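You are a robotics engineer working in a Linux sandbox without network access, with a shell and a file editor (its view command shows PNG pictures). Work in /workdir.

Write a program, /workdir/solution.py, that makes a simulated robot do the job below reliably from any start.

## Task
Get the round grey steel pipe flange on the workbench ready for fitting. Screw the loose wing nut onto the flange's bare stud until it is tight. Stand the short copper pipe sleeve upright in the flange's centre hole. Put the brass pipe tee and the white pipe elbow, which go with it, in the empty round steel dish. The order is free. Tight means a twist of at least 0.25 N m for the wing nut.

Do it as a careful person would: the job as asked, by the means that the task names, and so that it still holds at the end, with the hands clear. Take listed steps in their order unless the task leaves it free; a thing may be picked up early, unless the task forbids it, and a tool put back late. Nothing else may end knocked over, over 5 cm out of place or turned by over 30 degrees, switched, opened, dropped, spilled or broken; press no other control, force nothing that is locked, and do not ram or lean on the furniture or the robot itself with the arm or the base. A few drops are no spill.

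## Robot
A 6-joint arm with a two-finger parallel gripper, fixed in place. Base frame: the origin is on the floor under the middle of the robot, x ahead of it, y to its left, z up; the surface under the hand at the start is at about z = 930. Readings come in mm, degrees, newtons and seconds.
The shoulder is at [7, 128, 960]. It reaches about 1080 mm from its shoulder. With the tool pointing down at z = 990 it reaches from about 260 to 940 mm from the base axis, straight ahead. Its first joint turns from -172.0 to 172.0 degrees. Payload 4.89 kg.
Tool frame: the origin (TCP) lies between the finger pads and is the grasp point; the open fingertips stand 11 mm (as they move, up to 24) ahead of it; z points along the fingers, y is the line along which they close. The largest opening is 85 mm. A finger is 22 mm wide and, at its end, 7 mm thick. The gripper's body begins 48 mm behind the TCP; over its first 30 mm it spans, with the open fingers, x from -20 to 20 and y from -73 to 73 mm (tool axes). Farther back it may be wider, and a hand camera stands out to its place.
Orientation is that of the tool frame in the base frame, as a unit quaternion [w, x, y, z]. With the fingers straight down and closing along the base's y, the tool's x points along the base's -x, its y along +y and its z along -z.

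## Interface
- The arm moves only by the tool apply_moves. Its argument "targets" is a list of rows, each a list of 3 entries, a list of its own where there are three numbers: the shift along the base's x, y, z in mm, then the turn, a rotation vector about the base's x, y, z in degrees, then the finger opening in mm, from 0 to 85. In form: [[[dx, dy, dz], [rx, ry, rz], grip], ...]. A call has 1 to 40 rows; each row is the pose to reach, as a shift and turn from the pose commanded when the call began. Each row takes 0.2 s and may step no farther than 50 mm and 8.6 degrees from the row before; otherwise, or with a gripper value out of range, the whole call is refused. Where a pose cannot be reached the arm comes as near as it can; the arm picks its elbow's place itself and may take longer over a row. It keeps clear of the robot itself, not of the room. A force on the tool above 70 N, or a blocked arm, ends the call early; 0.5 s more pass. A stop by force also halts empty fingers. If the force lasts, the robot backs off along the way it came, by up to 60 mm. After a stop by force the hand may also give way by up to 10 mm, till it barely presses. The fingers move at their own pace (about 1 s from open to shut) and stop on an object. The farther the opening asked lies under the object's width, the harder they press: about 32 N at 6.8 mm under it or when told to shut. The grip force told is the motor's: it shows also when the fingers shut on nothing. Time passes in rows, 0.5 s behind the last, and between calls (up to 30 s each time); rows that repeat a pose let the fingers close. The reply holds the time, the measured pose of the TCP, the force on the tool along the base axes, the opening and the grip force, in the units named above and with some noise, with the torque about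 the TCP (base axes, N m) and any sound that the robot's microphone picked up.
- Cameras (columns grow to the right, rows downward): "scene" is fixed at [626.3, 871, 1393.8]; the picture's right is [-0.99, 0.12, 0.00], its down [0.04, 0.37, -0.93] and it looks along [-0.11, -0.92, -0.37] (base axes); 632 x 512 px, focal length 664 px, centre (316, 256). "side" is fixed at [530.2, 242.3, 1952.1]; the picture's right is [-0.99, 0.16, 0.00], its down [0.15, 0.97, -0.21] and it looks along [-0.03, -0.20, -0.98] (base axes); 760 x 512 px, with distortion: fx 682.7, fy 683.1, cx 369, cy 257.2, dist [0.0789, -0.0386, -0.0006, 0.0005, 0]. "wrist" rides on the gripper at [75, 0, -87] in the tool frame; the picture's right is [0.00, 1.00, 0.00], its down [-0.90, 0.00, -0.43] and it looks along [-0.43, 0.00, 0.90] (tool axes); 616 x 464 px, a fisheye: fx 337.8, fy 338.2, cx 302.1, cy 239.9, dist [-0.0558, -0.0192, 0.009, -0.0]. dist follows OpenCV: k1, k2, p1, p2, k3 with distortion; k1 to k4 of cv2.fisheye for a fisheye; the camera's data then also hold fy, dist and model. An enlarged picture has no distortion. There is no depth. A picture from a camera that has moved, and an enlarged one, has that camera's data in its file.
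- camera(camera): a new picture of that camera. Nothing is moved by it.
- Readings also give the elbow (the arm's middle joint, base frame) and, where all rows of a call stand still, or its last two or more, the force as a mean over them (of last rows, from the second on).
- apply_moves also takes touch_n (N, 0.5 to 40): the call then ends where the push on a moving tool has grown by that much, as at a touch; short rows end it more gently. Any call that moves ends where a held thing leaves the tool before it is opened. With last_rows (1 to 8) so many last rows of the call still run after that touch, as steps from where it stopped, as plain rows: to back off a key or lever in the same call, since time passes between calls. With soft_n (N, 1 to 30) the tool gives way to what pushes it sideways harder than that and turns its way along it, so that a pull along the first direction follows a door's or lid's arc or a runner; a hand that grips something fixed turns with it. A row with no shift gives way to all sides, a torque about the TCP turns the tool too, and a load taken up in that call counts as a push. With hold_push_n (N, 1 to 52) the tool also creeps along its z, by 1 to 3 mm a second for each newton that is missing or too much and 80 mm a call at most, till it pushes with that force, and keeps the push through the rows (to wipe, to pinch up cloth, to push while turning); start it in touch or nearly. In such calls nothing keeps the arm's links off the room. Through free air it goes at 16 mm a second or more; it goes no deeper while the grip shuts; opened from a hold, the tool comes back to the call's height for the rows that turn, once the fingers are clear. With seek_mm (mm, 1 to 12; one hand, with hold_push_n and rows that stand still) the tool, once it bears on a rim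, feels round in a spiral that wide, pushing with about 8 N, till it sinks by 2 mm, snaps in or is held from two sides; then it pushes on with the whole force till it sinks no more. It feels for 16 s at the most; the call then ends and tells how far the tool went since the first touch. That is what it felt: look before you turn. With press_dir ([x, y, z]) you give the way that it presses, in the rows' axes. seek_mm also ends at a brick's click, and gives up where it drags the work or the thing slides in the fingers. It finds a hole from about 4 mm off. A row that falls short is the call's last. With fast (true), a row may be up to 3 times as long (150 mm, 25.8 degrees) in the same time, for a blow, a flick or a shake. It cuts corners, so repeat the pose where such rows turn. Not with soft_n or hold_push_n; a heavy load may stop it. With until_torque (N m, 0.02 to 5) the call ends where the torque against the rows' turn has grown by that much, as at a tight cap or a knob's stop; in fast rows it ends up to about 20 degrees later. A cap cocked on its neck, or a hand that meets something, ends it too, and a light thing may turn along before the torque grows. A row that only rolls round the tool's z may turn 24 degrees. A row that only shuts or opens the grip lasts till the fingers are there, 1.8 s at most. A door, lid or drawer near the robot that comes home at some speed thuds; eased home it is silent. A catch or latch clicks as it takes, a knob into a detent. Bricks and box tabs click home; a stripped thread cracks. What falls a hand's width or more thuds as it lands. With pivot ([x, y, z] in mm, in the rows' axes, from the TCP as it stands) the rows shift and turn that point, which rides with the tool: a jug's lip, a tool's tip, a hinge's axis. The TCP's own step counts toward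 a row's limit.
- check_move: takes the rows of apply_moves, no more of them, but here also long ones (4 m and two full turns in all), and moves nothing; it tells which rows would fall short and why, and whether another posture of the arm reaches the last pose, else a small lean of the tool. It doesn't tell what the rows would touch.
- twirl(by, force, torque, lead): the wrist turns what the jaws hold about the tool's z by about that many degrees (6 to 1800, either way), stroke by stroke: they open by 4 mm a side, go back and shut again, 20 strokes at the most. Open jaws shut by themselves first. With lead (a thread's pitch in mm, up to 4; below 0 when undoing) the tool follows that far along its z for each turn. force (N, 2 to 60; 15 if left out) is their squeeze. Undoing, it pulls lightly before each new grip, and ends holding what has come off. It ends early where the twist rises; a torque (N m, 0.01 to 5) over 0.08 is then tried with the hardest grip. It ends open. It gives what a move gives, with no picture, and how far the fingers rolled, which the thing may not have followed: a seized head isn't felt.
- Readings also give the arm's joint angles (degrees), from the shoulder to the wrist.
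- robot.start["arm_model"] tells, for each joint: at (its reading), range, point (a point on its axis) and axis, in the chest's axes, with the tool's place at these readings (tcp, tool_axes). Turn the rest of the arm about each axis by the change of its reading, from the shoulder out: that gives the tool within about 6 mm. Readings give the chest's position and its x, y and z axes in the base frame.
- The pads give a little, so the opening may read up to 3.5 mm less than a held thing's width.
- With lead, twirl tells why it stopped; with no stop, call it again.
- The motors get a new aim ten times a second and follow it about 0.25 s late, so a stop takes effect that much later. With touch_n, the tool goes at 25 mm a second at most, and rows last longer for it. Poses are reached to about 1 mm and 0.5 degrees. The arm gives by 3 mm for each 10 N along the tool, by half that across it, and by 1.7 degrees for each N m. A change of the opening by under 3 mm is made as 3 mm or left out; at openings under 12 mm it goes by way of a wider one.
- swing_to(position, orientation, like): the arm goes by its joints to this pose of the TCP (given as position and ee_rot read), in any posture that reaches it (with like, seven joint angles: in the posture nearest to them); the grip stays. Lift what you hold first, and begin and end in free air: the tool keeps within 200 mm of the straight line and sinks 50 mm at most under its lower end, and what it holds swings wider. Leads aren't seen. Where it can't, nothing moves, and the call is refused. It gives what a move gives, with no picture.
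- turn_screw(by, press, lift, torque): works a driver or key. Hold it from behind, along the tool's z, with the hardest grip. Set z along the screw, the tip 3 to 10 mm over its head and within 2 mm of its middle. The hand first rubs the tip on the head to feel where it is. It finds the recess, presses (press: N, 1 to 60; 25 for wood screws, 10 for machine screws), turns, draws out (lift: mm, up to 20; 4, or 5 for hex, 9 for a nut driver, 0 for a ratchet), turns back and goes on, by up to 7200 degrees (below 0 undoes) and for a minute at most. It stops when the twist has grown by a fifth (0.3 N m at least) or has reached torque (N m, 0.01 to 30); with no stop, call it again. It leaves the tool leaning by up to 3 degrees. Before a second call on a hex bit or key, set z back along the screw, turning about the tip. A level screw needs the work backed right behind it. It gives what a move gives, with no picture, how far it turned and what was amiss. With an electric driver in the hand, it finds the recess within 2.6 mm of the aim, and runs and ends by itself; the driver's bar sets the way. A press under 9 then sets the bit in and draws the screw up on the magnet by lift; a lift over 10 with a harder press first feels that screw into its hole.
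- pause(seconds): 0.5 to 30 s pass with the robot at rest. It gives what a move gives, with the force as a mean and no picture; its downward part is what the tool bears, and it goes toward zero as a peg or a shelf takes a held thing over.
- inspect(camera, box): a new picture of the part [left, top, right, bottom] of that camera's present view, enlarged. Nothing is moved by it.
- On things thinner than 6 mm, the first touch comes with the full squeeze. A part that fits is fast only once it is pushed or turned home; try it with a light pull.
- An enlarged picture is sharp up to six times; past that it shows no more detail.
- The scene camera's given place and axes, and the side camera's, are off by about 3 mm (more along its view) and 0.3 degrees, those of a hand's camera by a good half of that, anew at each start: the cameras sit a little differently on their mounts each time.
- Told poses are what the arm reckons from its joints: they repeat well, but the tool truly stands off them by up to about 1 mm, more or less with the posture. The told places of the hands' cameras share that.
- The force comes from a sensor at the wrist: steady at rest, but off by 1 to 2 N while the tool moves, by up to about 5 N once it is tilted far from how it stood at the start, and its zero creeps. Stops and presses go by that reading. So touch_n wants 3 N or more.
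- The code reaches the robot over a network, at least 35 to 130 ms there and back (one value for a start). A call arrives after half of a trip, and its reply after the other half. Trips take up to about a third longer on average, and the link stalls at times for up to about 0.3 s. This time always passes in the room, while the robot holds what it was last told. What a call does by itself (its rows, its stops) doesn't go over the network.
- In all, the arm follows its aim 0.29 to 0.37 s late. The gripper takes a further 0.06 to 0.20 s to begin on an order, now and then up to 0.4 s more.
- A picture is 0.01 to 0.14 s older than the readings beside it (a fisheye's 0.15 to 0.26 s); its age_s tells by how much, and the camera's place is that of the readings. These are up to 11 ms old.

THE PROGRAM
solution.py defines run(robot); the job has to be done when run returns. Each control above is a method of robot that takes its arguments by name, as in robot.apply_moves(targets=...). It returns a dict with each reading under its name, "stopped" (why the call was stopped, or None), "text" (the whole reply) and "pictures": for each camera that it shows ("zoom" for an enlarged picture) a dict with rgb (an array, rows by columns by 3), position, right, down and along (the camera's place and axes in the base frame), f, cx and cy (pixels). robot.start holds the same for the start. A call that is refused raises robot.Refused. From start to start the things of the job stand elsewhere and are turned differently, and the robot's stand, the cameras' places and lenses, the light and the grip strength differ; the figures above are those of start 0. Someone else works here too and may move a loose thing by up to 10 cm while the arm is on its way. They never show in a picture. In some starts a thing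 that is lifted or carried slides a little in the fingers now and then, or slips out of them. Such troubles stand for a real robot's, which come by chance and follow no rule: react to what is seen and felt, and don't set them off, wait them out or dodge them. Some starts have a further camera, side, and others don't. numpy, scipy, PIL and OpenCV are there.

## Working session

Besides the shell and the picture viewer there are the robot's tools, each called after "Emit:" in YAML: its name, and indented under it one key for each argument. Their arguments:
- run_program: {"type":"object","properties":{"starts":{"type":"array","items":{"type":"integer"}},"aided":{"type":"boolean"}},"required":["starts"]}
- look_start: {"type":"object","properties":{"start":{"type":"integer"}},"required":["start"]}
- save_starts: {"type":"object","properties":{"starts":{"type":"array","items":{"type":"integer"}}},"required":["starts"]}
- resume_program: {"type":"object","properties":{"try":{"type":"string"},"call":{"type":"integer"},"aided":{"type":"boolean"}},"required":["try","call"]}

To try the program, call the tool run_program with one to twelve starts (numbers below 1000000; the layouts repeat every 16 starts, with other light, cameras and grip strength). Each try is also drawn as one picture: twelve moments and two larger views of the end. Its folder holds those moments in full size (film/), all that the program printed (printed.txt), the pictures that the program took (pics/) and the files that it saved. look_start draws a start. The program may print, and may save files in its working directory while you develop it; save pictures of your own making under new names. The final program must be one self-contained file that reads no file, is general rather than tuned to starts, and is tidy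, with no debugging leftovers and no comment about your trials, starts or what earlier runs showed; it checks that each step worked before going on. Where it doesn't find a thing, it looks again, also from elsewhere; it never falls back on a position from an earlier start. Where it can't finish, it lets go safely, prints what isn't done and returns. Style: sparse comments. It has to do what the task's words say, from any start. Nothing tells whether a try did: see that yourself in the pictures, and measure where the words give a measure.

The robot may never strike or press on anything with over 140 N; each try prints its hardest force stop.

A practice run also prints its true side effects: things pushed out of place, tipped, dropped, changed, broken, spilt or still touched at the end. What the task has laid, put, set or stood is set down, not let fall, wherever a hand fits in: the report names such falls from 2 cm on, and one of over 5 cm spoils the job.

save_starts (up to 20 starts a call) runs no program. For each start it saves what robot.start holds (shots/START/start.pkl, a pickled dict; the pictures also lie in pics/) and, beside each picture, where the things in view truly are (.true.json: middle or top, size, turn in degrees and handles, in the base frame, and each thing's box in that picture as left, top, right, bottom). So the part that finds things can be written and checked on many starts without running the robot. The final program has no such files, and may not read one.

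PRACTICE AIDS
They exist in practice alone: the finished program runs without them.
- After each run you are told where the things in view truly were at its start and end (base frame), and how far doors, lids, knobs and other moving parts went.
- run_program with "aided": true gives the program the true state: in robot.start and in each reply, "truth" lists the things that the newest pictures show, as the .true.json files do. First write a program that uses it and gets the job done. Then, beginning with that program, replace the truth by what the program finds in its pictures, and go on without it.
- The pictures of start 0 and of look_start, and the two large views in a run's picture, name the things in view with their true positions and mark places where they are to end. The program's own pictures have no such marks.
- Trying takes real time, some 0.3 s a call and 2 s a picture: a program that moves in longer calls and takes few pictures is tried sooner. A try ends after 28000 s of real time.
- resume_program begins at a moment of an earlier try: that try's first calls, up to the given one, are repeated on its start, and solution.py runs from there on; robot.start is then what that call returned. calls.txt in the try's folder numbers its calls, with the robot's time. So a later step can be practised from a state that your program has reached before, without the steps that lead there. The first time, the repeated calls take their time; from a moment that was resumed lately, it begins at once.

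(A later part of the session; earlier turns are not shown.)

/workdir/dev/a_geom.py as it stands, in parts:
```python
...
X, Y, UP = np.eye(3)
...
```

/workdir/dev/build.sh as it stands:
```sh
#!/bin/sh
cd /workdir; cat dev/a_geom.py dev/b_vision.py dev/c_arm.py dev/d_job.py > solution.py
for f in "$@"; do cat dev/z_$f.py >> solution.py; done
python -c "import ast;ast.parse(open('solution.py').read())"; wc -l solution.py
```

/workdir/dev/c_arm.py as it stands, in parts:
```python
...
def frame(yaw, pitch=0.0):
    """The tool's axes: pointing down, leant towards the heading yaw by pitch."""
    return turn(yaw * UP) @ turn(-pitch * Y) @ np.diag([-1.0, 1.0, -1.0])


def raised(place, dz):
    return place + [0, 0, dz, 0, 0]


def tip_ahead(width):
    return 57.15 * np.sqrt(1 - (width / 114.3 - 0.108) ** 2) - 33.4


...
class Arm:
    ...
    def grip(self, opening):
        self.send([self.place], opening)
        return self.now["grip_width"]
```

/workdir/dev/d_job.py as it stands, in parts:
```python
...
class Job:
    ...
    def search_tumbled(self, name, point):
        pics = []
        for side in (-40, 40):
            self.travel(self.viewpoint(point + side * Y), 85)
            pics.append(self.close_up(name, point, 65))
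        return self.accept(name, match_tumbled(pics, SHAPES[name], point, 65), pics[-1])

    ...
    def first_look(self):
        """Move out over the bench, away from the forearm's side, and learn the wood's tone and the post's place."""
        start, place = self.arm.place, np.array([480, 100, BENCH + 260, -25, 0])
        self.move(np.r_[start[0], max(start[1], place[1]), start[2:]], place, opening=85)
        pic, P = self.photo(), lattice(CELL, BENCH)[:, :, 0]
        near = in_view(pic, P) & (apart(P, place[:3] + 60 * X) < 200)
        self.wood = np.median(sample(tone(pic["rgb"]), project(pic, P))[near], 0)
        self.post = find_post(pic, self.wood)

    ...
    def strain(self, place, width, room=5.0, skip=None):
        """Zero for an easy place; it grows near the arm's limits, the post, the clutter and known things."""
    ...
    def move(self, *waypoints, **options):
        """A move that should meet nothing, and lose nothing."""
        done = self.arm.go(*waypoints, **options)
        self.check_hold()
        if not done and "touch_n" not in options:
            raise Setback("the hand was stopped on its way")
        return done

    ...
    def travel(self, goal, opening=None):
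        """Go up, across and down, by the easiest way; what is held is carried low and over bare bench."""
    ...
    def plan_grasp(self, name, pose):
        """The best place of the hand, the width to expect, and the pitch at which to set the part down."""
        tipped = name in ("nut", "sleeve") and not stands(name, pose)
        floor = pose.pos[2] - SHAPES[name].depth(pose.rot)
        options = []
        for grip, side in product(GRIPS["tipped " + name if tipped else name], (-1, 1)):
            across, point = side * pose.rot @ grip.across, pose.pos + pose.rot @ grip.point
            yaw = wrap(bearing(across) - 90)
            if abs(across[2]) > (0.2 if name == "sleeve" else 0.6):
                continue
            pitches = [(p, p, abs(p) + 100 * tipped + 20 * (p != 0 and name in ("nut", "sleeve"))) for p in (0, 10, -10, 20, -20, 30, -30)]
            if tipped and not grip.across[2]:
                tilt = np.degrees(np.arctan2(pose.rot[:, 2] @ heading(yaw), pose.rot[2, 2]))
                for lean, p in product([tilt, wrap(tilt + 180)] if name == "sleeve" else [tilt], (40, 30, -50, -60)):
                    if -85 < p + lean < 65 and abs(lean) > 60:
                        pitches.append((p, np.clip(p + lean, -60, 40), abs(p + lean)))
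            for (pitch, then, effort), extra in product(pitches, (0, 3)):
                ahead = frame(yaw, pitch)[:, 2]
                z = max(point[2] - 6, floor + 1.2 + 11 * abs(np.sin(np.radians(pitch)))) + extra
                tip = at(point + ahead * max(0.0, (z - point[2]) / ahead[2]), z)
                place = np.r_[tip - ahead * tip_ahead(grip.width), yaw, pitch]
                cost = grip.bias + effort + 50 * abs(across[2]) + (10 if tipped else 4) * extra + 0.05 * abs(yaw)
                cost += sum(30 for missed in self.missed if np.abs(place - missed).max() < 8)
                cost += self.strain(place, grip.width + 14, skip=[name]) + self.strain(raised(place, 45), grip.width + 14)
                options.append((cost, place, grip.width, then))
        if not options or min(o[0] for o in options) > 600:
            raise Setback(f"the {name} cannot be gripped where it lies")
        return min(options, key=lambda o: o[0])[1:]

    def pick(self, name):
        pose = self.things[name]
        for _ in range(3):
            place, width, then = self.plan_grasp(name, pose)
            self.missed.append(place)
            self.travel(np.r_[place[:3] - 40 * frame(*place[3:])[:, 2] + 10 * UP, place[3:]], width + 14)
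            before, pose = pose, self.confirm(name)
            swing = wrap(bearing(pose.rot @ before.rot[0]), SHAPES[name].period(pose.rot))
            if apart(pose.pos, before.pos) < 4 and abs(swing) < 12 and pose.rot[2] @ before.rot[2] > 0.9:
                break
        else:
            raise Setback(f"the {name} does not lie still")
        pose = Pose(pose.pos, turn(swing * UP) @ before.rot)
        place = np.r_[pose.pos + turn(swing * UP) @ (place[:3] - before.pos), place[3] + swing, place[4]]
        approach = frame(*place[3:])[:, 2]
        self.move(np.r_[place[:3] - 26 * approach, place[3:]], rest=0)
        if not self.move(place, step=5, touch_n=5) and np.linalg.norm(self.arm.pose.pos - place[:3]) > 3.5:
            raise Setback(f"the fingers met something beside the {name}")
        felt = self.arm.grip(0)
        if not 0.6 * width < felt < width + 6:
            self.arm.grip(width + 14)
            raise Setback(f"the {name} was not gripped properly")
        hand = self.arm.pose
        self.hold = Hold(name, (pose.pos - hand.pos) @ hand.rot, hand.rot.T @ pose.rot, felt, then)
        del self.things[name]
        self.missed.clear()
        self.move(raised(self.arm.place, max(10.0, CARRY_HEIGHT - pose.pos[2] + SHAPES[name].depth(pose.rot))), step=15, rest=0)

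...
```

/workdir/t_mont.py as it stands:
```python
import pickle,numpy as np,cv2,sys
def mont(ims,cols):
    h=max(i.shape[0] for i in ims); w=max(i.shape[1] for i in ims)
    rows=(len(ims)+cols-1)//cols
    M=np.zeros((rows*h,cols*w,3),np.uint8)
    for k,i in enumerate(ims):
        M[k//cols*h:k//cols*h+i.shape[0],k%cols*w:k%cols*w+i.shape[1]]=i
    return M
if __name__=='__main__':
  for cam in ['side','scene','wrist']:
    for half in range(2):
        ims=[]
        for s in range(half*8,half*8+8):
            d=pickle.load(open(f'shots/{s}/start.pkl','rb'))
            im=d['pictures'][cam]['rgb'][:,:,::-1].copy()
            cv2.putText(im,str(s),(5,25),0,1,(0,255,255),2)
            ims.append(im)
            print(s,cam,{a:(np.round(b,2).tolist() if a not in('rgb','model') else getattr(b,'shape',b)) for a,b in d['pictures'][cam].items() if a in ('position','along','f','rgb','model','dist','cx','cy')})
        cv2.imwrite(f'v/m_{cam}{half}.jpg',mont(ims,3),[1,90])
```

```bash
cd /workdir && for s in 5 6; do echo == $s; grep -v " no \[" runs/022_start$s/log.txt | cut -c1-200 | tail -32; done; cat dev/tv.py
```

```text
== 5
  id p087 nut OK [589.2 248.6 930. ] yaw 180 up 1.00 s 0.36 c 0.67 err [ 4.2 -0.4] tilt 180
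  id p090 nut OK [754.5 152.8 930. ] yaw 148 up 1.00 s 0.73 c 0.88 err [-0.5 -0.2] tilt 0
  id p091 nut OK [754.6 153.  930. ] yaw 148 up 1.00 s 0.75 c 0.96 err [-0.4 -0. ] tilt 0
  id p092 nut OK [754.6 153.  930. ] yaw 148 up 1.00 s 0.75 c 0.96 err [-0.4 -0. ] tilt 0
#158 t277 pick nut
  grasp (array([754.6, 153. , 956.7, -32.4,   0. ]), 16.0, 0) 0.1s
  id p093 nut OK [755.  152.9 930. ] yaw 148 up 1.00 s 0.71 c 0.81 err [-0.  -0.1] tilt 0
#164 t288 park
   #167 t294 touc=4 [671.9 104.  956.8] F [-0.6 -0.1  0.6] Tz -0.01 w 15.6 R 7: touch yaw -30 
#167 t294 let_go
  id p094 flange OK [703.9 233.3 930. ] yaw -64 up 1.00 s 0.73 c 0.96 err [-0.1 -0.7] tilt 0
  id p095 nut OK [671.5 103.8 930. ] yaw 150 up 1.00 s 0.73 c 0.86 err [-0.5 -0.2] tilt 0
#173 t305 pick nut
  grasp (array([671.5, 103.8, 956.7, -30.2,   0. ]), 16.0, 0) 0.1s
  id p096 nut OK [671.6 103.9 930. ] yaw 150 up 1.00 s 0.73 c 0.87 err [-0.4 -0.1] tilt 0
  id p097 nut OK [638.5 206.  930. ] yaw 38 up 1.00 s 0.47 c 0.80 err [-0.5  0. ] tilt 33
  id p098 nut OK [639.4 206.  930. ] yaw 38 up 1.00 s 0.41 c 0.81 err [0.4 0. ] tilt 33
#186 t332 pick nut
  grasp (array([639.4, 206. , 956.7,  38.5,   0. ]), 16.0, 0) 0.1s
  id p099 nut OK [640.1 207.3 930. ] yaw 38 up 1.00 s 0.34 c 0.66 err [1.1 1.3] tilt 33
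   #190 t341 touc=5 [640.1 207.5 967.5] F [-1.1 -0.4  1.9] Tz -0.01 w 30.0 R 6: touch yaw 38 
  !! pick the fingers met something beside the nut
  id p100 nut OK [639.5 206.2 930. ] yaw 38 up 1.00 s 0.43 c 0.83 err [0.5 0.2] tilt 33
#193 t346 pick nut
  grasp (array([ 639.5,  206.2,  956.7, -141.8,    0. ]), 16.0, 0) 0.1s
  !! pick the nut has moved
  id p102 nut OK [639.3 206.  930. ] yaw 38 up 1.00 s 0.43 c 0.84 err [0.3 0. ] tilt 33
#198 t361 pick nut
  grasp (array([639.3, 206. , 956.7,  37.7,   0. ]), 16.0, 0) 0.1s
  id p103 nut OK [640.2 207.2 930. ] yaw 38 up 1.00 s 0.35 c 0.65 err [1.2 1.2] tilt 33
   #202 t370 touc=5 [640.8 206.6 967.6] F [-1.1  0.7  1.5] Tz 0.00 w 30.4 R 6: touch yaw 38 
  !! pick the fingers met something beside the nut
== 6
  id p031 nut OK [772.2 207.  930. ] yaw 93 up 1.00 s 0.61 c 0.58 err [ 1.2 -0. ] tilt 0
  id p032 nut OK [772. 207. 930.] yaw 92 up 1.00 s 0.72 c 0.93 err [ 1. -0.] tilt 0
  id p033 nut OK [771.9 206.9 930. ] yaw 93 up 1.00 s 0.71 c 0.92 err [ 0.9 -0.1] tilt 0
#63 t90 pick nut
  grasp (array([772.3, 196.4, 957.2,  92.5,  30. ]), 16.0, 30) 0.1s
  id p034 nut OK [772.3 206.5 930. ] yaw 93 up 1.00 s 0.58 c 0.44 err [ 1.3 -0.5] tilt 0
#69 t104 park
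   #72 t112 touc=4 [695.6 284.6 957.3] F [ 0.2 -0.6  0.7] Tz -0.02 w 15.6 R 6: touch yaw 90 
#72 t112 let_go
  id p035 flange OK [690.6 158.3 930. ] yaw 70 up 1.00 s 0.73 c 0.90 err [ 0.6 -0.7] tilt 0
  id p036 nut OK [695.7 295.9 930. ] yaw 90 up 1.00 s 0.75 c 0.95 err [ 0.7 -0.1] tilt 0
#78 t124 pick nut
  grasp (array([695.7, 295.9, 956.7, -89.9,   0. ]), 16.0, 0) 0.1s
  id p037 nut OK [695.6 296.1 930. ] yaw 90 up 1.00 s 0.72 c 0.88 err [0.6 0.1] tilt 0
  id p048 nut OK [690.5 147.  938.7] yaw 126 up 0.00 s 0.50 c 0.71 err [-6.5 -7. ] tilt 87
  id p049 nut OK [688.9 147.9 938.7] yaw 123 up 0.00 s 0.42 c 0.69 err [-8.1 -6.1] tilt 87
  id p050 nut OK [689.2 147.3 938.7] yaw 123 up 0.00 s 0.42 c 0.59 err [-7.8 -6.7] tilt 87
#105 t169 pick nut
  grasp (array([698. , 153.1, 954.7,  33.4,   0. ]), 40.0, 0) 0.1s
  !! pick the nut has moved
  id p052 nut OK [689.2 147.6 938.7] yaw 122 up 0.00 s 0.42 c 0.60 err [-7.8 -6.4] tilt 87
#110 t179 pick nut
  grasp (array([ 698.1,  153.2,  957.7, -147.6,    0. ]), 40.0, 0) 0.1s
  id p053 nut OK [686.8 148.5 938.7] yaw 116 up 0.00 s 0.40 c 0.54 err [-10.2  -5.5] tilt 87
   #114 t190 touc=5 [696.2 153.1 964.5] F [-1.  -0.1  0.6] Tz 0.00 w 54.4 R 7: touch yaw -154 
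  !! pick the fingers met something beside the nut
  id p054 nut OK [688.9 147.9 938.7] yaw 122 up 0.00 s 0.42 c 0.61 err [-8.1 -6.1] tilt 87
#117 t199 pick nut
  grasp (array([695.7, 152.2, 956.4, -57.5,   0. ]), 15.0, 0) 0.1s
  id p055 nut OK [688.8 147.6 938.7] yaw 122 up 0.00 s 0.64 c 0.68 err [-8.2 -6.4] tilt 87
   #121 t208 touc=5 [695.7 152.2 967.8] F [-0.4  0.2  0.7] Tz 0.01 w 29.2 R 5: touch yaw -58 
  !! pick the fingers met something beside the nut
import sys,pickle,time,json,glob
sys.path.insert(0,'/workdir')
from t_mont import mont
for f in sorted(glob.glob('/workdir/dev/[a-z]_*.py')):
    if '/z_' not in f and '/t_' not in f: exec(compile(open(f).read(),f,'exec'))
np.set_printoptions(precision=2,suppress=True,linewidth=150)
NAMES=dict(flange="steel flange",dish="parts dish",nut="wing nut",sleeve="copper coupling",tee="brass tee",elbow="plastic elbow")
def ld(f):
    p=pickle.load(open(f,'rb')); return p if isinstance(p,tuple) else (p,)
def overlay(pic,shape,pose,size=380,text=''):
    half=shape.radius+12
    v=facing(pic,pose.pos+8*UP,half,half*2/size); im=np.clip(v['rgb'],0,255).astype(np.uint8)[:size,:size,::-1].copy()
    uv,_=draw(v,shape.outline((pic['position']-pose.pos)@pose.rot),pose.pos,pose.rot)
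    for u,w in uv: cv2.circle(im,(int(round(u)),int(round(w))),1,(0,255,0),-1)
    cv2.putText(im,text,(3,14),0,.5,(0,255,255),1); return im
def woodof(p):
    g=np.stack(np.meshgrid(np.arange(420,800,8.),np.arange(-200,700,8.),[930.]),-1).reshape(-1,3)
    uv=project(p,g); ok=(uv[:,0]>40)&(uv[:,0]<576)&(uv[:,1]>5)&(uv[:,1]<280); uv=uv[ok].astype(int)
    return np.median(tone(p['rgb'])[uv[:,1],uv[:,0]],0)
```

```bash
cd /workdir && python - <<'E'
import re
p='dev/d_job.py'; s=open(p).read()
s=s.replace("""                cost += self.strain(place, grip.width + 14, skip=[name]) + self.strain(raised(place, 45), grip.width + 14)
""","""                cost += self.strain(place, grip.width + 14, skip=[name])
                cost += max(self.strain(raised(standoff(place), dz), grip.width + 14) for dz in (0, 35))
""")
s=s.replace("""        pose = self.things[name]
        for _ in range(3):
            place, width, then = self.plan_grasp(name, pose)
            self.missed.append(place)
            self.travel(np.r_[place[:3] - 40 * frame(*place[3:])[:, 2] + 10 * UP, place[3:]], width + 14)
""","""        if self.missed and self.things[name].score < 0.55:
            self.search_tumbled(name, self.things[name].pos)
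        pose = self.things[name]
        for _ in range(3):
            place, width, then = self.plan_grasp(name, pose)
            self.missed.append(place)
            self.travel(standoff(place), width + 14)
""")
s=s.replace("""        approach = frame(*place[3:])[:, 2]
        self.move(np.r_[place[:3] - 26 * approach, place[3:]], rest=0)
""","""        self.move(backed(place, 26), rest=0)
""")
s=s.replace("""        place = self.arm.place
        back = np.r_[place[:3] - 25 * frame(*place[3:])[:, 2], place[3:]]
""","""        back = backed(self.arm.place, 25)
""")
open(p,'w').write(s)
p='dev/c_arm.py'; s=open(p).read()
s=s.replace('''def tip_ahead(width):''','''def backed(place, distance):
    return np.r_[place[:3] - distance * frame(*place[3:])[:, 2], place[3:]]


def standoff(place):
    return raised(backed(place, 40), 10)


def tip_ahead(width):''')
open(p,'w').write(s)
E
dev/build.sh debug
```

```text
1201 solution.py
```

Emit:
run_program:
  starts: [8,11,12,13,14,15]
  aided: true

```text
start 8: the program ran to its end; ended at 408 s after 221 calls; force stops 0; side effects: none; picture: runs/023_start8/film.png
truly, at the start (base frame, mm): steel flange middle [478.0, 205.0, 950.0], turned 79.0 degrees; copper coupling middle [719.0, 329.0, 940.0], turned -89.0 degrees; plastic elbow middle [619.0, 256.0, 940.0], turned -87.0 degrees; parts dish middle [860.0, 70.0, 946.0], turned 180.0 degrees; brass tee middle [613.0, 359.0, 938.0], turned -103.0 degrees; wing nut middle [485.0, 240.0, 955.0], turned 79.0 degrees; drafting lamp post middle [387.0, -170.0, 1198.0], turned to 0.0 degrees (shut -60.0, open 60.0); wing nut middle [540.0, 300.0, 940.0], turned 180.0 degrees; drafting lamp switch middle [375.0, -122.0, 960.0], turned to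 -0.0 degrees (shut 0.0, open 50.0); water pump pliers middle [699.0, -1.0, 938.0], turned -120.0 degrees
truly, at the end (base frame, mm): steel flange middle [478.0, 204.0, 950.0], turned 79.0 degrees; copper coupling middle [479.0, 204.0, 940.0], turned -31.0 degrees; plastic elbow middle [860.0, 87.0, 944.0], turned -41.0 degrees; parts dish middle [861.0, 68.0, 946.0], turned -180.0 degrees; brass tee middle [871.0, 51.0, 947.0], turned -60.0 degrees; wing nut middle [485.0, 240.0, 955.0], turned 79.0 degrees; wing nut middle [471.0, 169.0, 956.0], turned 86.0 degrees; bulb tester switch middle [789.0, 330.0, 958.0], turned to -0.0 degrees (shut 0.0, open 50.0); water pump pliers middle [699.0, -1.0, 938.0], turned -120.0 degrees; cross-head screwdriver middle [680.0, 510.0, 942.0], turned -85.0 degrees; bulb tester middle [860.0, 330.0, 986.0], turned -90.0 degrees; drafting lamp post middle [387.0, -170.0, 1198.0], turned to 0.0 degrees (shut -60.0, open 60.0)
truly, parts that move: drafting lamp post turns from -60 (shut) to 60 (open) degrees: 0 at the start, 0 to 0 on the way, 0 at the end; drafting lamp switch turns from 0 (shut) to 50 (open) degrees: -0 at the start, -0 to -0 on the way, -0 at the end; bulb tester switch turns from 0 (shut) to 50 (open) degrees: -0 at the start, -0 to -0 on the way, -0 at the end; right wood screw slides from 0 (shut) to 20 (open) mm: 0 at the start, 0 to 0 on the way, 0 at the end; middle wood screw slides from 0 (shut) to 20 (open) mm: 0 at the start, 0 to 0 on the way, 0 at the end; left wood screw slides from 0 (shut) to 20 (open) mm: 0 at the start, 0 to 0 on the way, 0 at the end; cordless screwdriver bit turns from 0 (shut) to 360 (open) degrees: -0 at the start, -0 to -0 on the way, -0 at the end; cordless screwdriver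 trigger slides from 0 (shut) to 4 (open) mm: -0 at the start, -0 to -0 on the way, -0 at the end
Setback: the sleeve was not gripped properly.
All done.

start 11: the program ran to its end; ended at 496 s after 222 calls; force stops 0; side effects: none; picture: runs/023_start11/film.png
truly, at the start (base frame, mm): steel flange middle [753.0, 318.0, 950.0], turned 156.0 degrees; copper coupling middle [530.0, 368.0, 940.0], turned 19.0 degrees; plastic elbow middle [524.0, 138.0, 940.0], turned -175.0 degrees; parts dish middle [917.0, 17.0, 946.0], turned -160.0 degrees; brass tee middle [618.0, 636.0, 938.0], turned -175.0 degrees; drafting lamp post middle [437.0, -170.0, 1198.0], turned to 0.0 degrees (shut -60.0, open 60.0); drafting lamp switch middle [425.0, -122.0, 960.0], turned to -0.0 degrees (shut 0.0, open 50.0); joint compound pail bail middle [625.0, -443.0, 1177.0], turned to -0.0 degrees (shut 0.0, open 248.0)
truly, at the end (base frame, mm): steel flange middle [754.0, 318.0, 950.0], turned 156.0 degrees; copper coupling middle [754.0, 317.0, 940.0], turned -12.0 degrees; plastic elbow middle [902.0, 30.0, 944.0], turned 177.0 degrees; parts dish middle [917.0, 19.0, 946.0], turned -159.0 degrees; brass tee middle [922.0, 2.0, 942.0], turned 119.0 degrees; wing nut middle [787.0, 303.0, 956.0], turned -119.0 degrees; bulb tester switch middle [839.0, 330.0, 958.0], turned to -0.0 degrees (shut 0.0, open 50.0); wing nut middle [721.0, 332.0, 955.0], turned 156.0 degrees; bulb tester middle [910.0, 330.0, 986.0], turned -90.0 degrees; bulb tester plug middle [1051.0, 250.0, 1168.0], turned -90.0 degrees; bulb tester cord middle [1020.0, 256.0, 1012.0]; bench light switch middle [1040.0, 450.0, 1234.0], turned to -0.0 degrees (shut 0.0,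 open 50.0); light bulb middle [1010.0, 130.0, 989.0], turned 180.0 degrees; water pump pliers middle [749.0, -1.0, 938.0], turned -120.0 degrees; bulb stand middle [1010.0, 130.0, 952.0], turned 180.0 degrees; cross-head screwdriver middle [730.0, 510.0, 942.0], turned -85.0 degrees
truly, parts that move: drafting lamp post turns from -60 (shut) to 60 (open) degrees: 0 at the start, 0 to 0 on the way, 0 at the end; drafting lamp switch turns from 0 (shut) to 50 (open) degrees: -0 at the start, -0 to -0 on the way, -0 at the end; joint compound pail bail turns from 0 (shut) to 248 (open) degrees: -0 at the start, -0 to -0 on the way, -0 at the end; bulb tester switch turns from 0 (shut) to 50 (open) degrees: -0 at the start, -0 to -0 on the way, -0 at the end; right wood screw slides from 0 (shut) to 20 (open) mm: 0 at the start, 0 to 0 on the way, 0 at the end; middle wood screw slides from 0 (shut) to 20 (open) mm: 0 at the start, 0 to 0 on the way, 0 at the end; left wood screw slides from 0 (shut) to 20 (open) mm: 0 at the start, 0 to 0 on the way, 0 at the end; cordless screwdriver bit turns from 0 (shut) to 360 (open) degrees: -0 at the start, -0 to -0 on the way, -0 at the end
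Setback: the elbow has moved.
All done.

start 12: the program ran to its end; ended at 446 s after 232 calls; force stops 0; side effects: none; picture: runs/023_start12/film.png
truly, at the start (base frame, mm): steel flange middle [641.0, 166.0, 950.0], turned -77.0 degrees; copper coupling middle [576.0, 15.0, 940.0], turned -66.0 degrees; plastic elbow middle [482.0, -18.0, 940.0], turned -13.0 degrees; parts dish middle [853.0, 108.0, 946.0], turned 179.0 degrees; brass tee middle [588.0, 544.0, 938.0], turned 99.0 degrees; drafting lamp post middle [387.0, -220.0, 1198.0], turned to 0.0 degrees (shut -60.0, open 60.0); wing nut middle [540.0, 250.0, 940.0], turned -180.0 degrees; wing nut middle [649.0, 131.0, 955.0], turned -77.0 degrees; drafting lamp switch middle [375.0, -171.0, 960.0], turned to -0.0 degrees (shut 0.0, open 50.0); water pump pliers middle [699.0, -51.0, 938.0], turned -120.0 degrees
truly, at the end (base frame, mm): steel flange middle [641.0, 166.0, 950.0], turned -78.0 degrees; copper coupling middle [641.0, 167.0, 940.0], turned -151.0 degrees; plastic elbow middle [862.0, 94.0, 944.0], turned -32.0 degrees; parts dish middle [852.0, 107.0, 946.0], turned 179.0 degrees; brass tee middle [841.0, 120.0, 942.0], turned 121.0 degrees; wing nut middle [649.0, 131.0, 955.0], turned -78.0 degrees; wing nut middle [633.0, 202.0, 956.0], turned -70.0 degrees; water pump pliers middle [699.0, -51.0, 938.0], turned -120.0 degrees; bulb tester switch middle [788.0, 280.0, 958.0], turned to -0.0 degrees (shut 0.0, open 50.0); bulb tester middle [860.0, 280.0, 986.0], turned -90.0 degrees; bulb tester plug middle [1001.0, 200.0, 1168.0], turned -90.0 degrees; light bulb middle [960.0, 80.0, 989.0], turned 180.0 degrees; lid middle [900.0, -160.0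, 1064.0], turned -100.0 degrees; bulb tester cord middle [969.0, 206.0, 1012.0]; drafting lamp post middle [387.0, -220.0, 1198.0], turned to 0.0 degrees (shut -60.0, open 60.0); bulb stand middle [960.0, 80.0, 952.0], turned -180.0 degrees
truly, parts that move: drafting lamp post turns from -60 (shut) to 60 (open) degrees: 0 at the start, 0 to 0 on the way, 0 at the end; drafting lamp switch turns from 0 (shut) to 50 (open) degrees: -0 at the start, -0 to -0 on the way, -0 at the end; bulb tester switch turns from 0 (shut) to 50 (open) degrees: -0 at the start, -0 to -0 on the way, -0 at the end; right wood screw slides from 0 (shut) to 20 (open) mm: 0 at the start, 0 to 0 on the way, 0 at the end; middle wood screw slides from 0 (shut) to 20 (open) mm: 0 at the start, 0 to 0 on the way, 0 at the end; left wood screw slides from 0 (shut) to 20 (open) mm: 0 at the start, 0 to 0 on the way, 0 at the end; cordless screwdriver bit turns from 0 (shut) to 360 (open) degrees: -0 at the start, -0 to -0 on the way, -0 at the end; right nail slides from 0 (shut) to 26 (open) mm: 0 at the start, 0 to 0 on the way, 0 at the end
Setback: the tee slipped out.
Setback: the tee has moved.
All done.

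start 13: the program ran to its end; ended at 441 s after 226 calls; force stops 0; side effects: none; picture: runs/023_start13/film.png
truly, at the start (base frame, mm): steel flange middle [661.0, 152.0, 950.0], turned -75.0 degrees; copper coupling middle [503.0, 37.0, 940.0], turned -83.0 degrees; plastic elbow middle [561.0, -23.0, 940.0], turned -55.0 degrees; parts dish middle [860.0, -30.0, 946.0], turned 180.0 degrees; brass tee middle [442.0, 107.0, 938.0], turned 100.0 degrees; wing nut middle [540.0, 200.0, 940.0], turned 180.0 degrees; drafting lamp post middle [387.0, -270.0, 1198.0], turned to 0.0 degrees (shut -60.0, open 60.0); wing nut middle [671.0, 117.0, 955.0], turned -75.0 degrees; water pump pliers middle [699.0, -101.0, 938.0], turned -120.0 degrees; drafting lamp switch middle [375.0, -222.0, 960.0], turned to -0.0 degrees (shut 0.0, open 50.0)
truly, at the end (base frame, mm): steel flange middle [661.0, 152.0, 950.0], turned -75.0 degrees; copper coupling middle [661.0, 152.0, 940.0], turned -155.0 degrees; plastic elbow middle [863.0, -12.0, 944.0], turned -51.0 degrees; parts dish middle [860.0, -31.0, 946.0], turned 179.0 degrees; brass tee middle [853.0, -45.0, 942.0], turned -73.0 degrees; wing nut middle [671.0, 117.0, 955.0], turned -75.0 degrees; bulb tester switch middle [788.0, 230.0, 958.0], turned to -0.0 degrees (shut 0.0, open 50.0); bulb tester cord middle [969.0, 156.0, 1012.0]; bulb tester middle [860.0, 230.0, 986.0], turned -90.0 degrees; light bulb middle [960.0, 30.0, 989.0], turned 180.0 degrees; wing nut middle [652.0, 187.0, 956.0], turned -67.0 degrees; bulb stand middle [960.0, 30.0, 952.0], turned 180.0 degrees; water pump pliers middle [699.0, -101.0, 938.0], turned -120.0 degrees; lid middle [900.0, -210.0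, 1064.0], turned -100.0 degrees; lid middle [1000.0, -180.0, 1064.0], turned -100.0 degrees; glass jar middle [900.0, -210.0, 999.0], turned -100.0 degrees
truly, parts that move: drafting lamp post turns from -60 (shut) to 60 (open) degrees: 0 at the start, 0 to 0 on the way, 0 at the end; drafting lamp switch turns from 0 (shut) to 50 (open) degrees: -0 at the start, -0 to -0 on the way, -0 at the end; bulb tester switch turns from 0 (shut) to 50 (open) degrees: -0 at the start, -0 to -0 on the way, -0 at the end; right wood screw slides from 0 (shut) to 20 (open) mm: 0 at the start, 0 to 0 on the way, 0 at the end; middle wood screw slides from 0 (shut) to 20 (open) mm: 0 at the start, 0 to 0 on the way, 0 at the end; left wood screw slides from 0 (shut) to 20 (open) mm: 0 at the start, 0 to 0 on the way, 0 at the end; right nail slides from 0 (shut) to 26 (open) mm: 0 at the start, 0 to 0 on the way, 0 at the end; middle nail slides from 0 (shut) to 26 (open) mm: 0 at the start, 0 to 0 on the way, 0 at the end
Setback: the tee slipped out.
All done.

start 14: the program ran to its end; ended at 428 s after 220 calls; force stops 0; side effects: none; picture: runs/023_start14/film.png
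truly, at the start (base frame, mm): steel flange middle [641.0, 186.0, 950.0], turned 102.0 degrees; copper coupling middle [734.0, 269.0, 940.0], turned -42.0 degrees; plastic elbow middle [457.0, 60.0, 940.0], turned -9.0 degrees; parts dish middle [860.0, 20.0, 946.0], turned -180.0 degrees; brass tee middle [381.0, 346.0, 938.0], turned -146.0 degrees; drafting lamp post middle [387.0, -220.0, 1198.0], turned to 0.0 degrees (shut -60.0, open 60.0); drafting lamp switch middle [375.0, -171.0, 960.0], turned to -0.0 degrees (shut 0.0, open 50.0); water pump pliers middle [699.0, -51.0, 938.0], turned -120.0 degrees; wing nut middle [634.0, 221.0, 955.0], turned 102.0 degrees; wing nut middle [540.0, 250.0, 940.0], turned -180.0 degrees
truly, at the end (base frame, mm): steel flange middle [641.0, 186.0, 950.0], turned 101.0 degrees; copper coupling middle [641.0, 187.0, 940.0], turned -123.0 degrees; plastic elbow middle [861.0, 36.0, 944.0], turned -42.0 degrees; parts dish middle [861.0, 17.0, 946.0], turned -180.0 degrees; brass tee middle [872.0, 0.0, 947.0], turned -61.0 degrees; wing nut middle [634.0, 221.0, 955.0], turned 101.0 degrees; wing nut middle [647.0, 150.0, 956.0], turned 109.0 degrees; bulb tester switch middle [788.0, 280.0, 958.0], turned to -0.0 degrees (shut 0.0, open 50.0); bulb tester middle [860.0, 280.0, 986.0], turned -90.0 degrees; cross-head screwdriver middle [680.0, 460.0, 942.0], turned -85.0 degrees; bulb tester plug middle [1001.0, 200.0, 1168.0], turned -90.0 degrees; bulb tester cord middle [969.0, 206.0, 1012.0]; water pump pliers middle [699.0, -51.0, 938.0], turned -120.0 degrees; light bulb middle [960.0, 80.0, 989.0], turned 180.0 degrees
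truly, parts that move: drafting lamp post turns from -60 (shut) to 60 (open) degrees: 0 at the start, 0 to 0 on the way, 0 at the end; drafting lamp switch turns from 0 (shut) to 50 (open) degrees: -0 at the start, -0 to -0 on the way, -0 at the end; bulb tester switch turns from 0 (shut) to 50 (open) degrees: -0 at the start, -0 to -0 on the way, -0 at the end; right wood screw slides from 0 (shut) to 20 (open) mm: 0 at the start, 0 to 0 on the way, 0 at the end; middle wood screw slides from 0 (shut) to 20 (open) mm: 0 at the start, 0 to 0 on the way, 0 at the end; left wood screw slides from 0 (shut) to 20 (open) mm: 0 at the start, 0 to 0 on the way, 0 at the end; right nail slides from 0 (shut) to 26 (open) mm: 0 at the start, 0 to 0 on the way, 0 at the end; cordless screwdriver bit turns from 0 (shut) to 360 (open) degrees: -0 at the start, -0 to -0 on the way, -0 at the end
All done.

start 15: the program ran to its end; ended at 430 s after 240 calls; force stops 0; side effects: none; picture: runs/023_start15/film.png
truly, at the start (base frame, mm): steel flange middle [607.0, 157.0, 950.0], turned 169.0 degrees; copper coupling middle [399.0, -62.0, 940.0], turned 32.0 degrees; plastic elbow middle [471.0, -65.0, 940.0], turned 76.0 degrees; parts dish middle [810.0, -30.0, 946.0], turned 180.0 degrees; brass tee middle [449.0, 535.0, 938.0], turned 143.0 degrees; wing nut middle [572.0, 164.0, 955.0], turned 169.0 degrees; wing nut middle [490.0, 200.0, 940.0], turned 180.0 degrees; bulb tester switch middle [738.0, 230.0, 958.0], turned to -0.0 degrees (shut 0.0, open 50.0); bulb tester middle [810.0, 230.0, 986.0], turned -90.0 degrees; cross-head screwdriver middle [630.0, 410.0, 942.0], turned -85.0 degrees; water pump pliers middle [649.0, -101.0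, 938.0], turned -120.0 degrees; bulb tester plug middle [951.0, 150.0, 1168.0], turned -90.0 degrees; bulb tester cord middle [919.0, 156.0, 1012.0]; bench light switch middle [940.0, 350.0, 1234.0], turned to -0.0 degrees (shut 0.0, open 50.0)
truly, at the end (base frame, mm): steel flange middle [607.0, 157.0, 950.0], turned 169.0 degrees; copper coupling middle [606.0, 156.0, 940.0], turned 21.0 degrees; plastic elbow middle [825.0, -22.0, 944.0], turned -102.0 degrees; parts dish middle [809.0, -31.0, 946.0], turned -180.0 degrees; brass tee middle [809.0, -53.0, 942.0], turned 134.0 degrees; wing nut middle [642.0, 150.0, 956.0], turned 176.0 degrees; wing nut middle [571.0, 164.0, 955.0], turned 169.0 degrees; bulb tester switch middle [738.0, 230.0, 958.0], turned to -0.0 degrees (shut 0.0, open 50.0); bulb tester middle [810.0, 230.0, 986.0], turned -90.0 degrees; water pump pliers middle [649.0, -101.0, 938.0], turned -120.0 degrees; bulb tester plug middle [951.0, 150.0, 1168.0], turned -90.0 degrees; bulb tester cord middle [919.0, 156.0, 1012.0]; light bulb middle [910.0, 30.0, 989.0], turned 180.0 degrees; bulb stand middle [910.0, 30.0, 952.0], turned 180.0 degrees; lid middle [850.0, -210.0, 1064.0], turned -100.0 degrees; glass jar middle [850.0, -210.0, 999.0], turned -100.0 degrees
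truly, parts that move: bulb tester switch turns from 0 (shut) to 50 (open) degrees: -0 at the start, -0 to -0 on the way, -0 at the end; bench light switch turns from 0 (shut) to 50 (open) degrees: -0 at the start, -0 to -0 on the way, -0 at the end; drafting lamp post turns from -60 (shut) to 60 (open) degrees: 0 at the start, 0 to 0 on the way, 0 at the end; drafting lamp switch turns from 0 (shut) to 50 (open) degrees: -0 at the start, -0 to -0 on the way, -0 at the end; right wood screw slides from 0 (shut) to 20 (open) mm: 0 at the start, 0 to 0 on the way, 0 at the end; middle wood screw slides from 0 (shut) to 20 (open) mm: 0 at the start, 0 to 0 on the way, 0 at the end; left wood screw slides from 0 (shut) to 20 (open) mm: 0 at the start, 0 to 0 on the way, 0 at the end; right nail slides from 0 (shut) to 26 (open) mm: 0 at the start, 0 to 0 on the way, 0 at the end
All done.
```

```bash
cd /workdir && grep -v " no \[" runs/023_start11/log.txt | cut -c1-200 | sed -n '/slip_nut_on/,/seat/p'; echo; grep -v " no \[" runs/023_start8/log.txt | cut -c1-200 | sed -n '/ seat/,$p'
```

```text
#97 t199 slip_nut_on
#97 t199 pick nut
  grasp (array([590.1, 299.8, 956.7,  -0.4,   0. ]), 16.0, 0) 0.1s
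  id p045 nut OK [590.4 299.7 930. ] yaw 180 up 1.00 s 0.68 c 0.81 err [ 0.4 -0.3] tilt 0
  id p046 flange OK [753.4 317.6 930. ] yaw 156 up 1.00 s 0.71 c 0.93 err [ 0.4 -0.4] tilt 0
  slide p047 [ 0.8 -0.1 26.4] pitch -0.1 s 0.56 err [ 0.1 -0.3 -9.6] tilt 0
   #108 t219 touc=4 [786.8 303.5 979. ] F [0.6 0.4 1.3] Tz 0.00 w 15.6 R 9: touch yaw 56 
#108 t219 let_go
  id p048 flange OK [753.8 317.2 930. ] yaw 156 up 1.00 s 0.72 c 0.89 err [ 0.8 -0.8] tilt 0
  id p049 nut OK [786.7 302.9 953. ] yaw 56 up 1.00 s 0.60 c 0.96 err [ 0.7 -0.1] tilt 0
#114 t231 screw
   #116 t241 touc=4 [787.1 303.1 987.9] F [-0.1  0.3  2.1] Tz 0.01 w 11.2 R 8: touch yaw 56 
   #117 t246 hold=5 unti=0.12 [786.3 302.8 987.2] F [0.  0.3 4.9] Tz 0.05 w 11.6  yaw -113 
   #120 t253 touc=4 [786.5 302.1 987.3] F [0.1 0.3 1.5] Tz 0.02 w 11.2 R 7: touch yaw 74 
   #121 t258 hold=5 unti=0.12 [786.5 303.1 987. ] F [1.8 2.4 4.5] Tz 0.05 w 12.0  yaw -112 
   #124 t264 touc=4 [786.8 302.8 986.9] F [ 0.5 -0.1  1.8] Tz 0.02 w 11.2 R 7: touch yaw 75 
   #125 t268 hold=5 unti=0.12 [786.6 302.9 986.3] F [-3.1  0.8  4.9] Tz 0.03 w 12.0  yaw -112 
   #128 t275 touc=4 [787.6 302.6 986.2] F [-0.2  0.7  1.2] Tz 0.02 w 11.2 R 7: touch yaw 75 
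   #129 t279 hold=5 unti=0.12 [786.4 302.6 985.7] F [ 0.  -0.5  4.2] Tz 0.04 w 12.0  yaw -112 
   #132 t286 touc=4 [787.2 302.6 985.8] F [ 0.2 -0.2  1.7] Tz 0.04 w 11.2 R 7: touch yaw 75 
   #133 t290 hold=5 unti=0.12 [786.5 303.1 985.1] F [0.1 0.  5.1] Tz 0.04 w 12.0  yaw -112 
   #136 t296 touc=4 [786.  303.1 985. ] F [0.2 0.1 1.8] Tz 0.01 w 11.2 R 7: touch yaw 74 
   #137 t301 hold=5 unti=0.12 [786.4 302.9 984.5] F [-0.5 -0.5  7. ] Tz 0.07 w 12.0  yaw -112 
   #140 t307 touc=4 [787.1 302.7 984.5] F [0.4 0.1 1.7] Tz 0.01 w 11.2 R 7: touch yaw 74 
   #141 t312 hold=5 unti=0.12 [786.7 302.8 983.7] F [-0.5  0.5  4.7] Tz 0.05 w 12.0  yaw -112 
   #144 t318 touc=4 [786.5 302.2 983.9] F [-0.1  0.1  1.4] Tz 0.01 w 11.2 R 7: touch yaw 75 
   #145 t324 hold=5 unti=0.12 [786.3 302.9 983.3] F [1.5 2.3 3.6] Tz 0.05 w 12.0  yaw -112 
   #148 t330 touc=4 [786.2 302.9 983.4] F [0.1 0.2 1.8] Tz 0.01 w 11.2 R 7: touch yaw 74 
   #149 t335 hold=5 unti=0.12 [786.4 303.  982.6] F [-1.2  0.4  4.5] Tz 0.04 w 12.0  yaw -112 
   #152 t341 touc=4 [786.7 302.8 982.7] F [-0.1  0.6  1.4] Tz 0.01 w 11.2 R 8: touch yaw 74 
   #153 t349 hold=12 unti=0.12 [786.4 302.8 982. ] F [-1.7 -0.1 12.1] Tz 0.04 w 11.6  yaw -112 
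   #156 t355 touc=4 [787.3 302.6 982.2] F [0.3 0.5 1.7] Tz 0.02 w 11.2 R 7: touch yaw 75 
   #157 t361 hold=12 unti=0.12 [786.8 302.2 981.5] F [-3.7 -2.1 12.3] Tz 0.04 w 11.6  yaw -112 
   #160 t368 touc=4 [786.9 303.3 981.5] F [-0.1  0.7  1.4] Tz 0.02 w 11.2 R 8: touch yaw 75 
   #161 t374 hold=12 unti=0.12 [786.8 301.8 980.8] F [-1.8 -2.4 11.8] Tz 0.03 w 11.6  yaw -112 
   #164 t380 touc=4 [786.5 302.3 980.8] F [0.  0.7 1.8] Tz 0.01 w 11.2 R 7: touch yaw 74 
   #165 t382 hold=12 unti=0.12 [786.3 302.1 980.8] F [-0.5  0.7  2.8] Tz 0.19 w 9.6 R 5: the torque grew by the amount asked; the comm yaw 57 
#165 t382 tighten
   #168 t386 hold=34.0 [786.2 302.1 980.6] F [-3.9 -0.8 29.1] Tz 0.03 w 7.5  yaw 73 
   #169 t387 hold=34.0 [786.3 302.3 980.5] F [-4.  -0.7 34.8] Tz 0.08 w 7.5  yaw 70 
   #170 t389 hold=34.0 [786.3 302.3 980.5] F [-4.  -1.  34.2] Tz 0.10 w 7.5  yaw 67 
   #171 t390 hold=34.0 [786.4 302.5 980.5] F [-4.2 -0.3 33.8] Tz 0.06 w 7.5  yaw 64 
   #172 t392 hold=34.0 [786.4 302.5 980.5] F [-3.1  1.5 34.6] Tz 0.24 w 7.5  yaw 61 
   #173 t393 hold=34.0 [786.4 302.5 980.5] F [-3.3  1.8 33.9] Tz 0.35 w 8.1  yaw 58 
   #174 t394 hold=34.0 [786.3 302.5 980.5] F [-3.4  1.3 34.4] Tz 0.37 w 8.1  yaw 55 
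   #175 t396 hold=34.0 [786.3 302.5 980.4] F [-3.4  1.1 34.7] Tz 0.41 w 8.1  yaw 52 
   #176 t397 hold=34.0 [786.3 302.6 980.4] F [-3.   1.2 34.6] Tz 0.47 w 8.5  yaw 50 
   #177 t399 hold=34.0 [786.3 302.6 980.4] F [-2.9  1.9 34.6] Tz 0.06 w 8.1  yaw 51 
  id p050 flange OK [753.9 317.3 930. ] yaw 156 up 1.00 s 0.72 c 0.89 err [-0.1 -0.7] tilt 0
  id p051 nut OK [786.8 302.6 945. ] yaw 61 up 1.00 s 0.61 c 0.98 err [-0.2 -0.4] tilt 0
#184 t412 seat sleeve

#168 t320 seat sleeve
  id p048 flange OK [477.6 204.1 930. ] yaw 79 up 1.00 s 0.71 c 0.89 err [-0.4  0.1] tilt 0
  id p049 sleeve OK [719.2 328.5 940.5] yaw -1 up 1.00 s 0.78 c 1.00 err [ 0.2 -0.5] tilt 0
#172 t328 pick sleeve
  grasp (array([719.2, 328.5, 966.2,  -1.4,   0. ]), 16.0, 0) 0.3s
  id p050 sleeve OK [719.  328.8 940.5] yaw -1 up 1.00 s 0.74 c 1.00 err [ 0.  -0.2] tilt 0
  !! pick the sleeve was not gripped properly
  !! seat the sleeve was not gripped properly
#179 t342 seat sleeve
  id p051 flange OK [477.9 204.2 930. ] yaw 79 up 1.00 s 0.71 c 0.89 err [-0.1  0.2] tilt 0
  id p054 sleeve OK [659.5 371.7 940.5] yaw 11 up 1.00 s 0.78 c 0.59 err [-0.5 -0.3] tilt 0
  id p055 sleeve OK [659.8 371.6 940.5] yaw 11 up 1.00 s 0.76 c 1.00 err [-0.2 -0.4] tilt 0
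#187 t356 pick sleeve
  grasp (array([659.8, 371.6, 966.2,  11. ,   0. ]), 16.0, 0) 0.3s
  id p056 sleeve OK [659.8 371.8 940.5] yaw 1 up 1.00 s 0.77 c 0.97 err [-0.2 -0.2] tilt 0
  id p057 flange OK [477.9 203.8 930. ] yaw 79 up 1.00 s 0.73 c 0.49 err [-0.1 -0.2] tilt 0
  slide p058 [ 0.9  0.2 26. ] pitch -0.2 s 0.63 err [-0.7 -0.1 -0.1] tilt 0
#198 t374 let_go
#200 t378 seat sleeve
  id p059 flange OK [477.9 204.1 930. ] yaw 79 up 1.00 s 0.71 c 0.89 err [-0.1  0.1] tilt 0
  id p060 sleeve OK [478.7 203.9 940.5] yaw 3 up 1.00 s 0.81 c 1.00 err [-0.3 -0.1] tilt 0
#204 t383 stow elbow
  id p061 dish OK [860.7  68.3 930. ] yaw 7 up 1.00 s 0.60 c 0.83 err [-0.3  0.3] tilt 0
  id p062 elbow OK [859.6  88.  942.1] yaw 49 up 1.00 s 0.53 c 0.35 err [-0.4  1. ] tilt 0
#208 t389 stow tee
  id p063 dish OK [860.7  68.5 930. ] yaw 5 up 1.00 s 0.64 c 0.87 err [-0.3  0.5] tilt 0
  id p064 tee OK [866.9  48.8 939.9] yaw -61 up 1.00 s 0.56 c 0.98 err [-4.1 -2.2] tilt 0
  id p065 flange OK [477.8 204.1 930. ] yaw 79 up 1.00 s 0.72 c 0.89 err [-0.2  0.1] tilt 0
  id p066 nut OK [470.7 169.1 945. ] yaw 86 up 1.00 s 0.56 c 0.98 err [-0.3  0.1] tilt 0
#216 t400 seat sleeve
  id p067 flange OK [477.8 204.  930. ] yaw 79 up 1.00 s 0.71 c 0.88 err [-0.2 -0. ] tilt 0
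  id p068 sleeve OK [478.7 204.  940.5] yaw 6 up 1.00 s 0.79 c 0.94 err [-0.3  0. ] tilt 0
```

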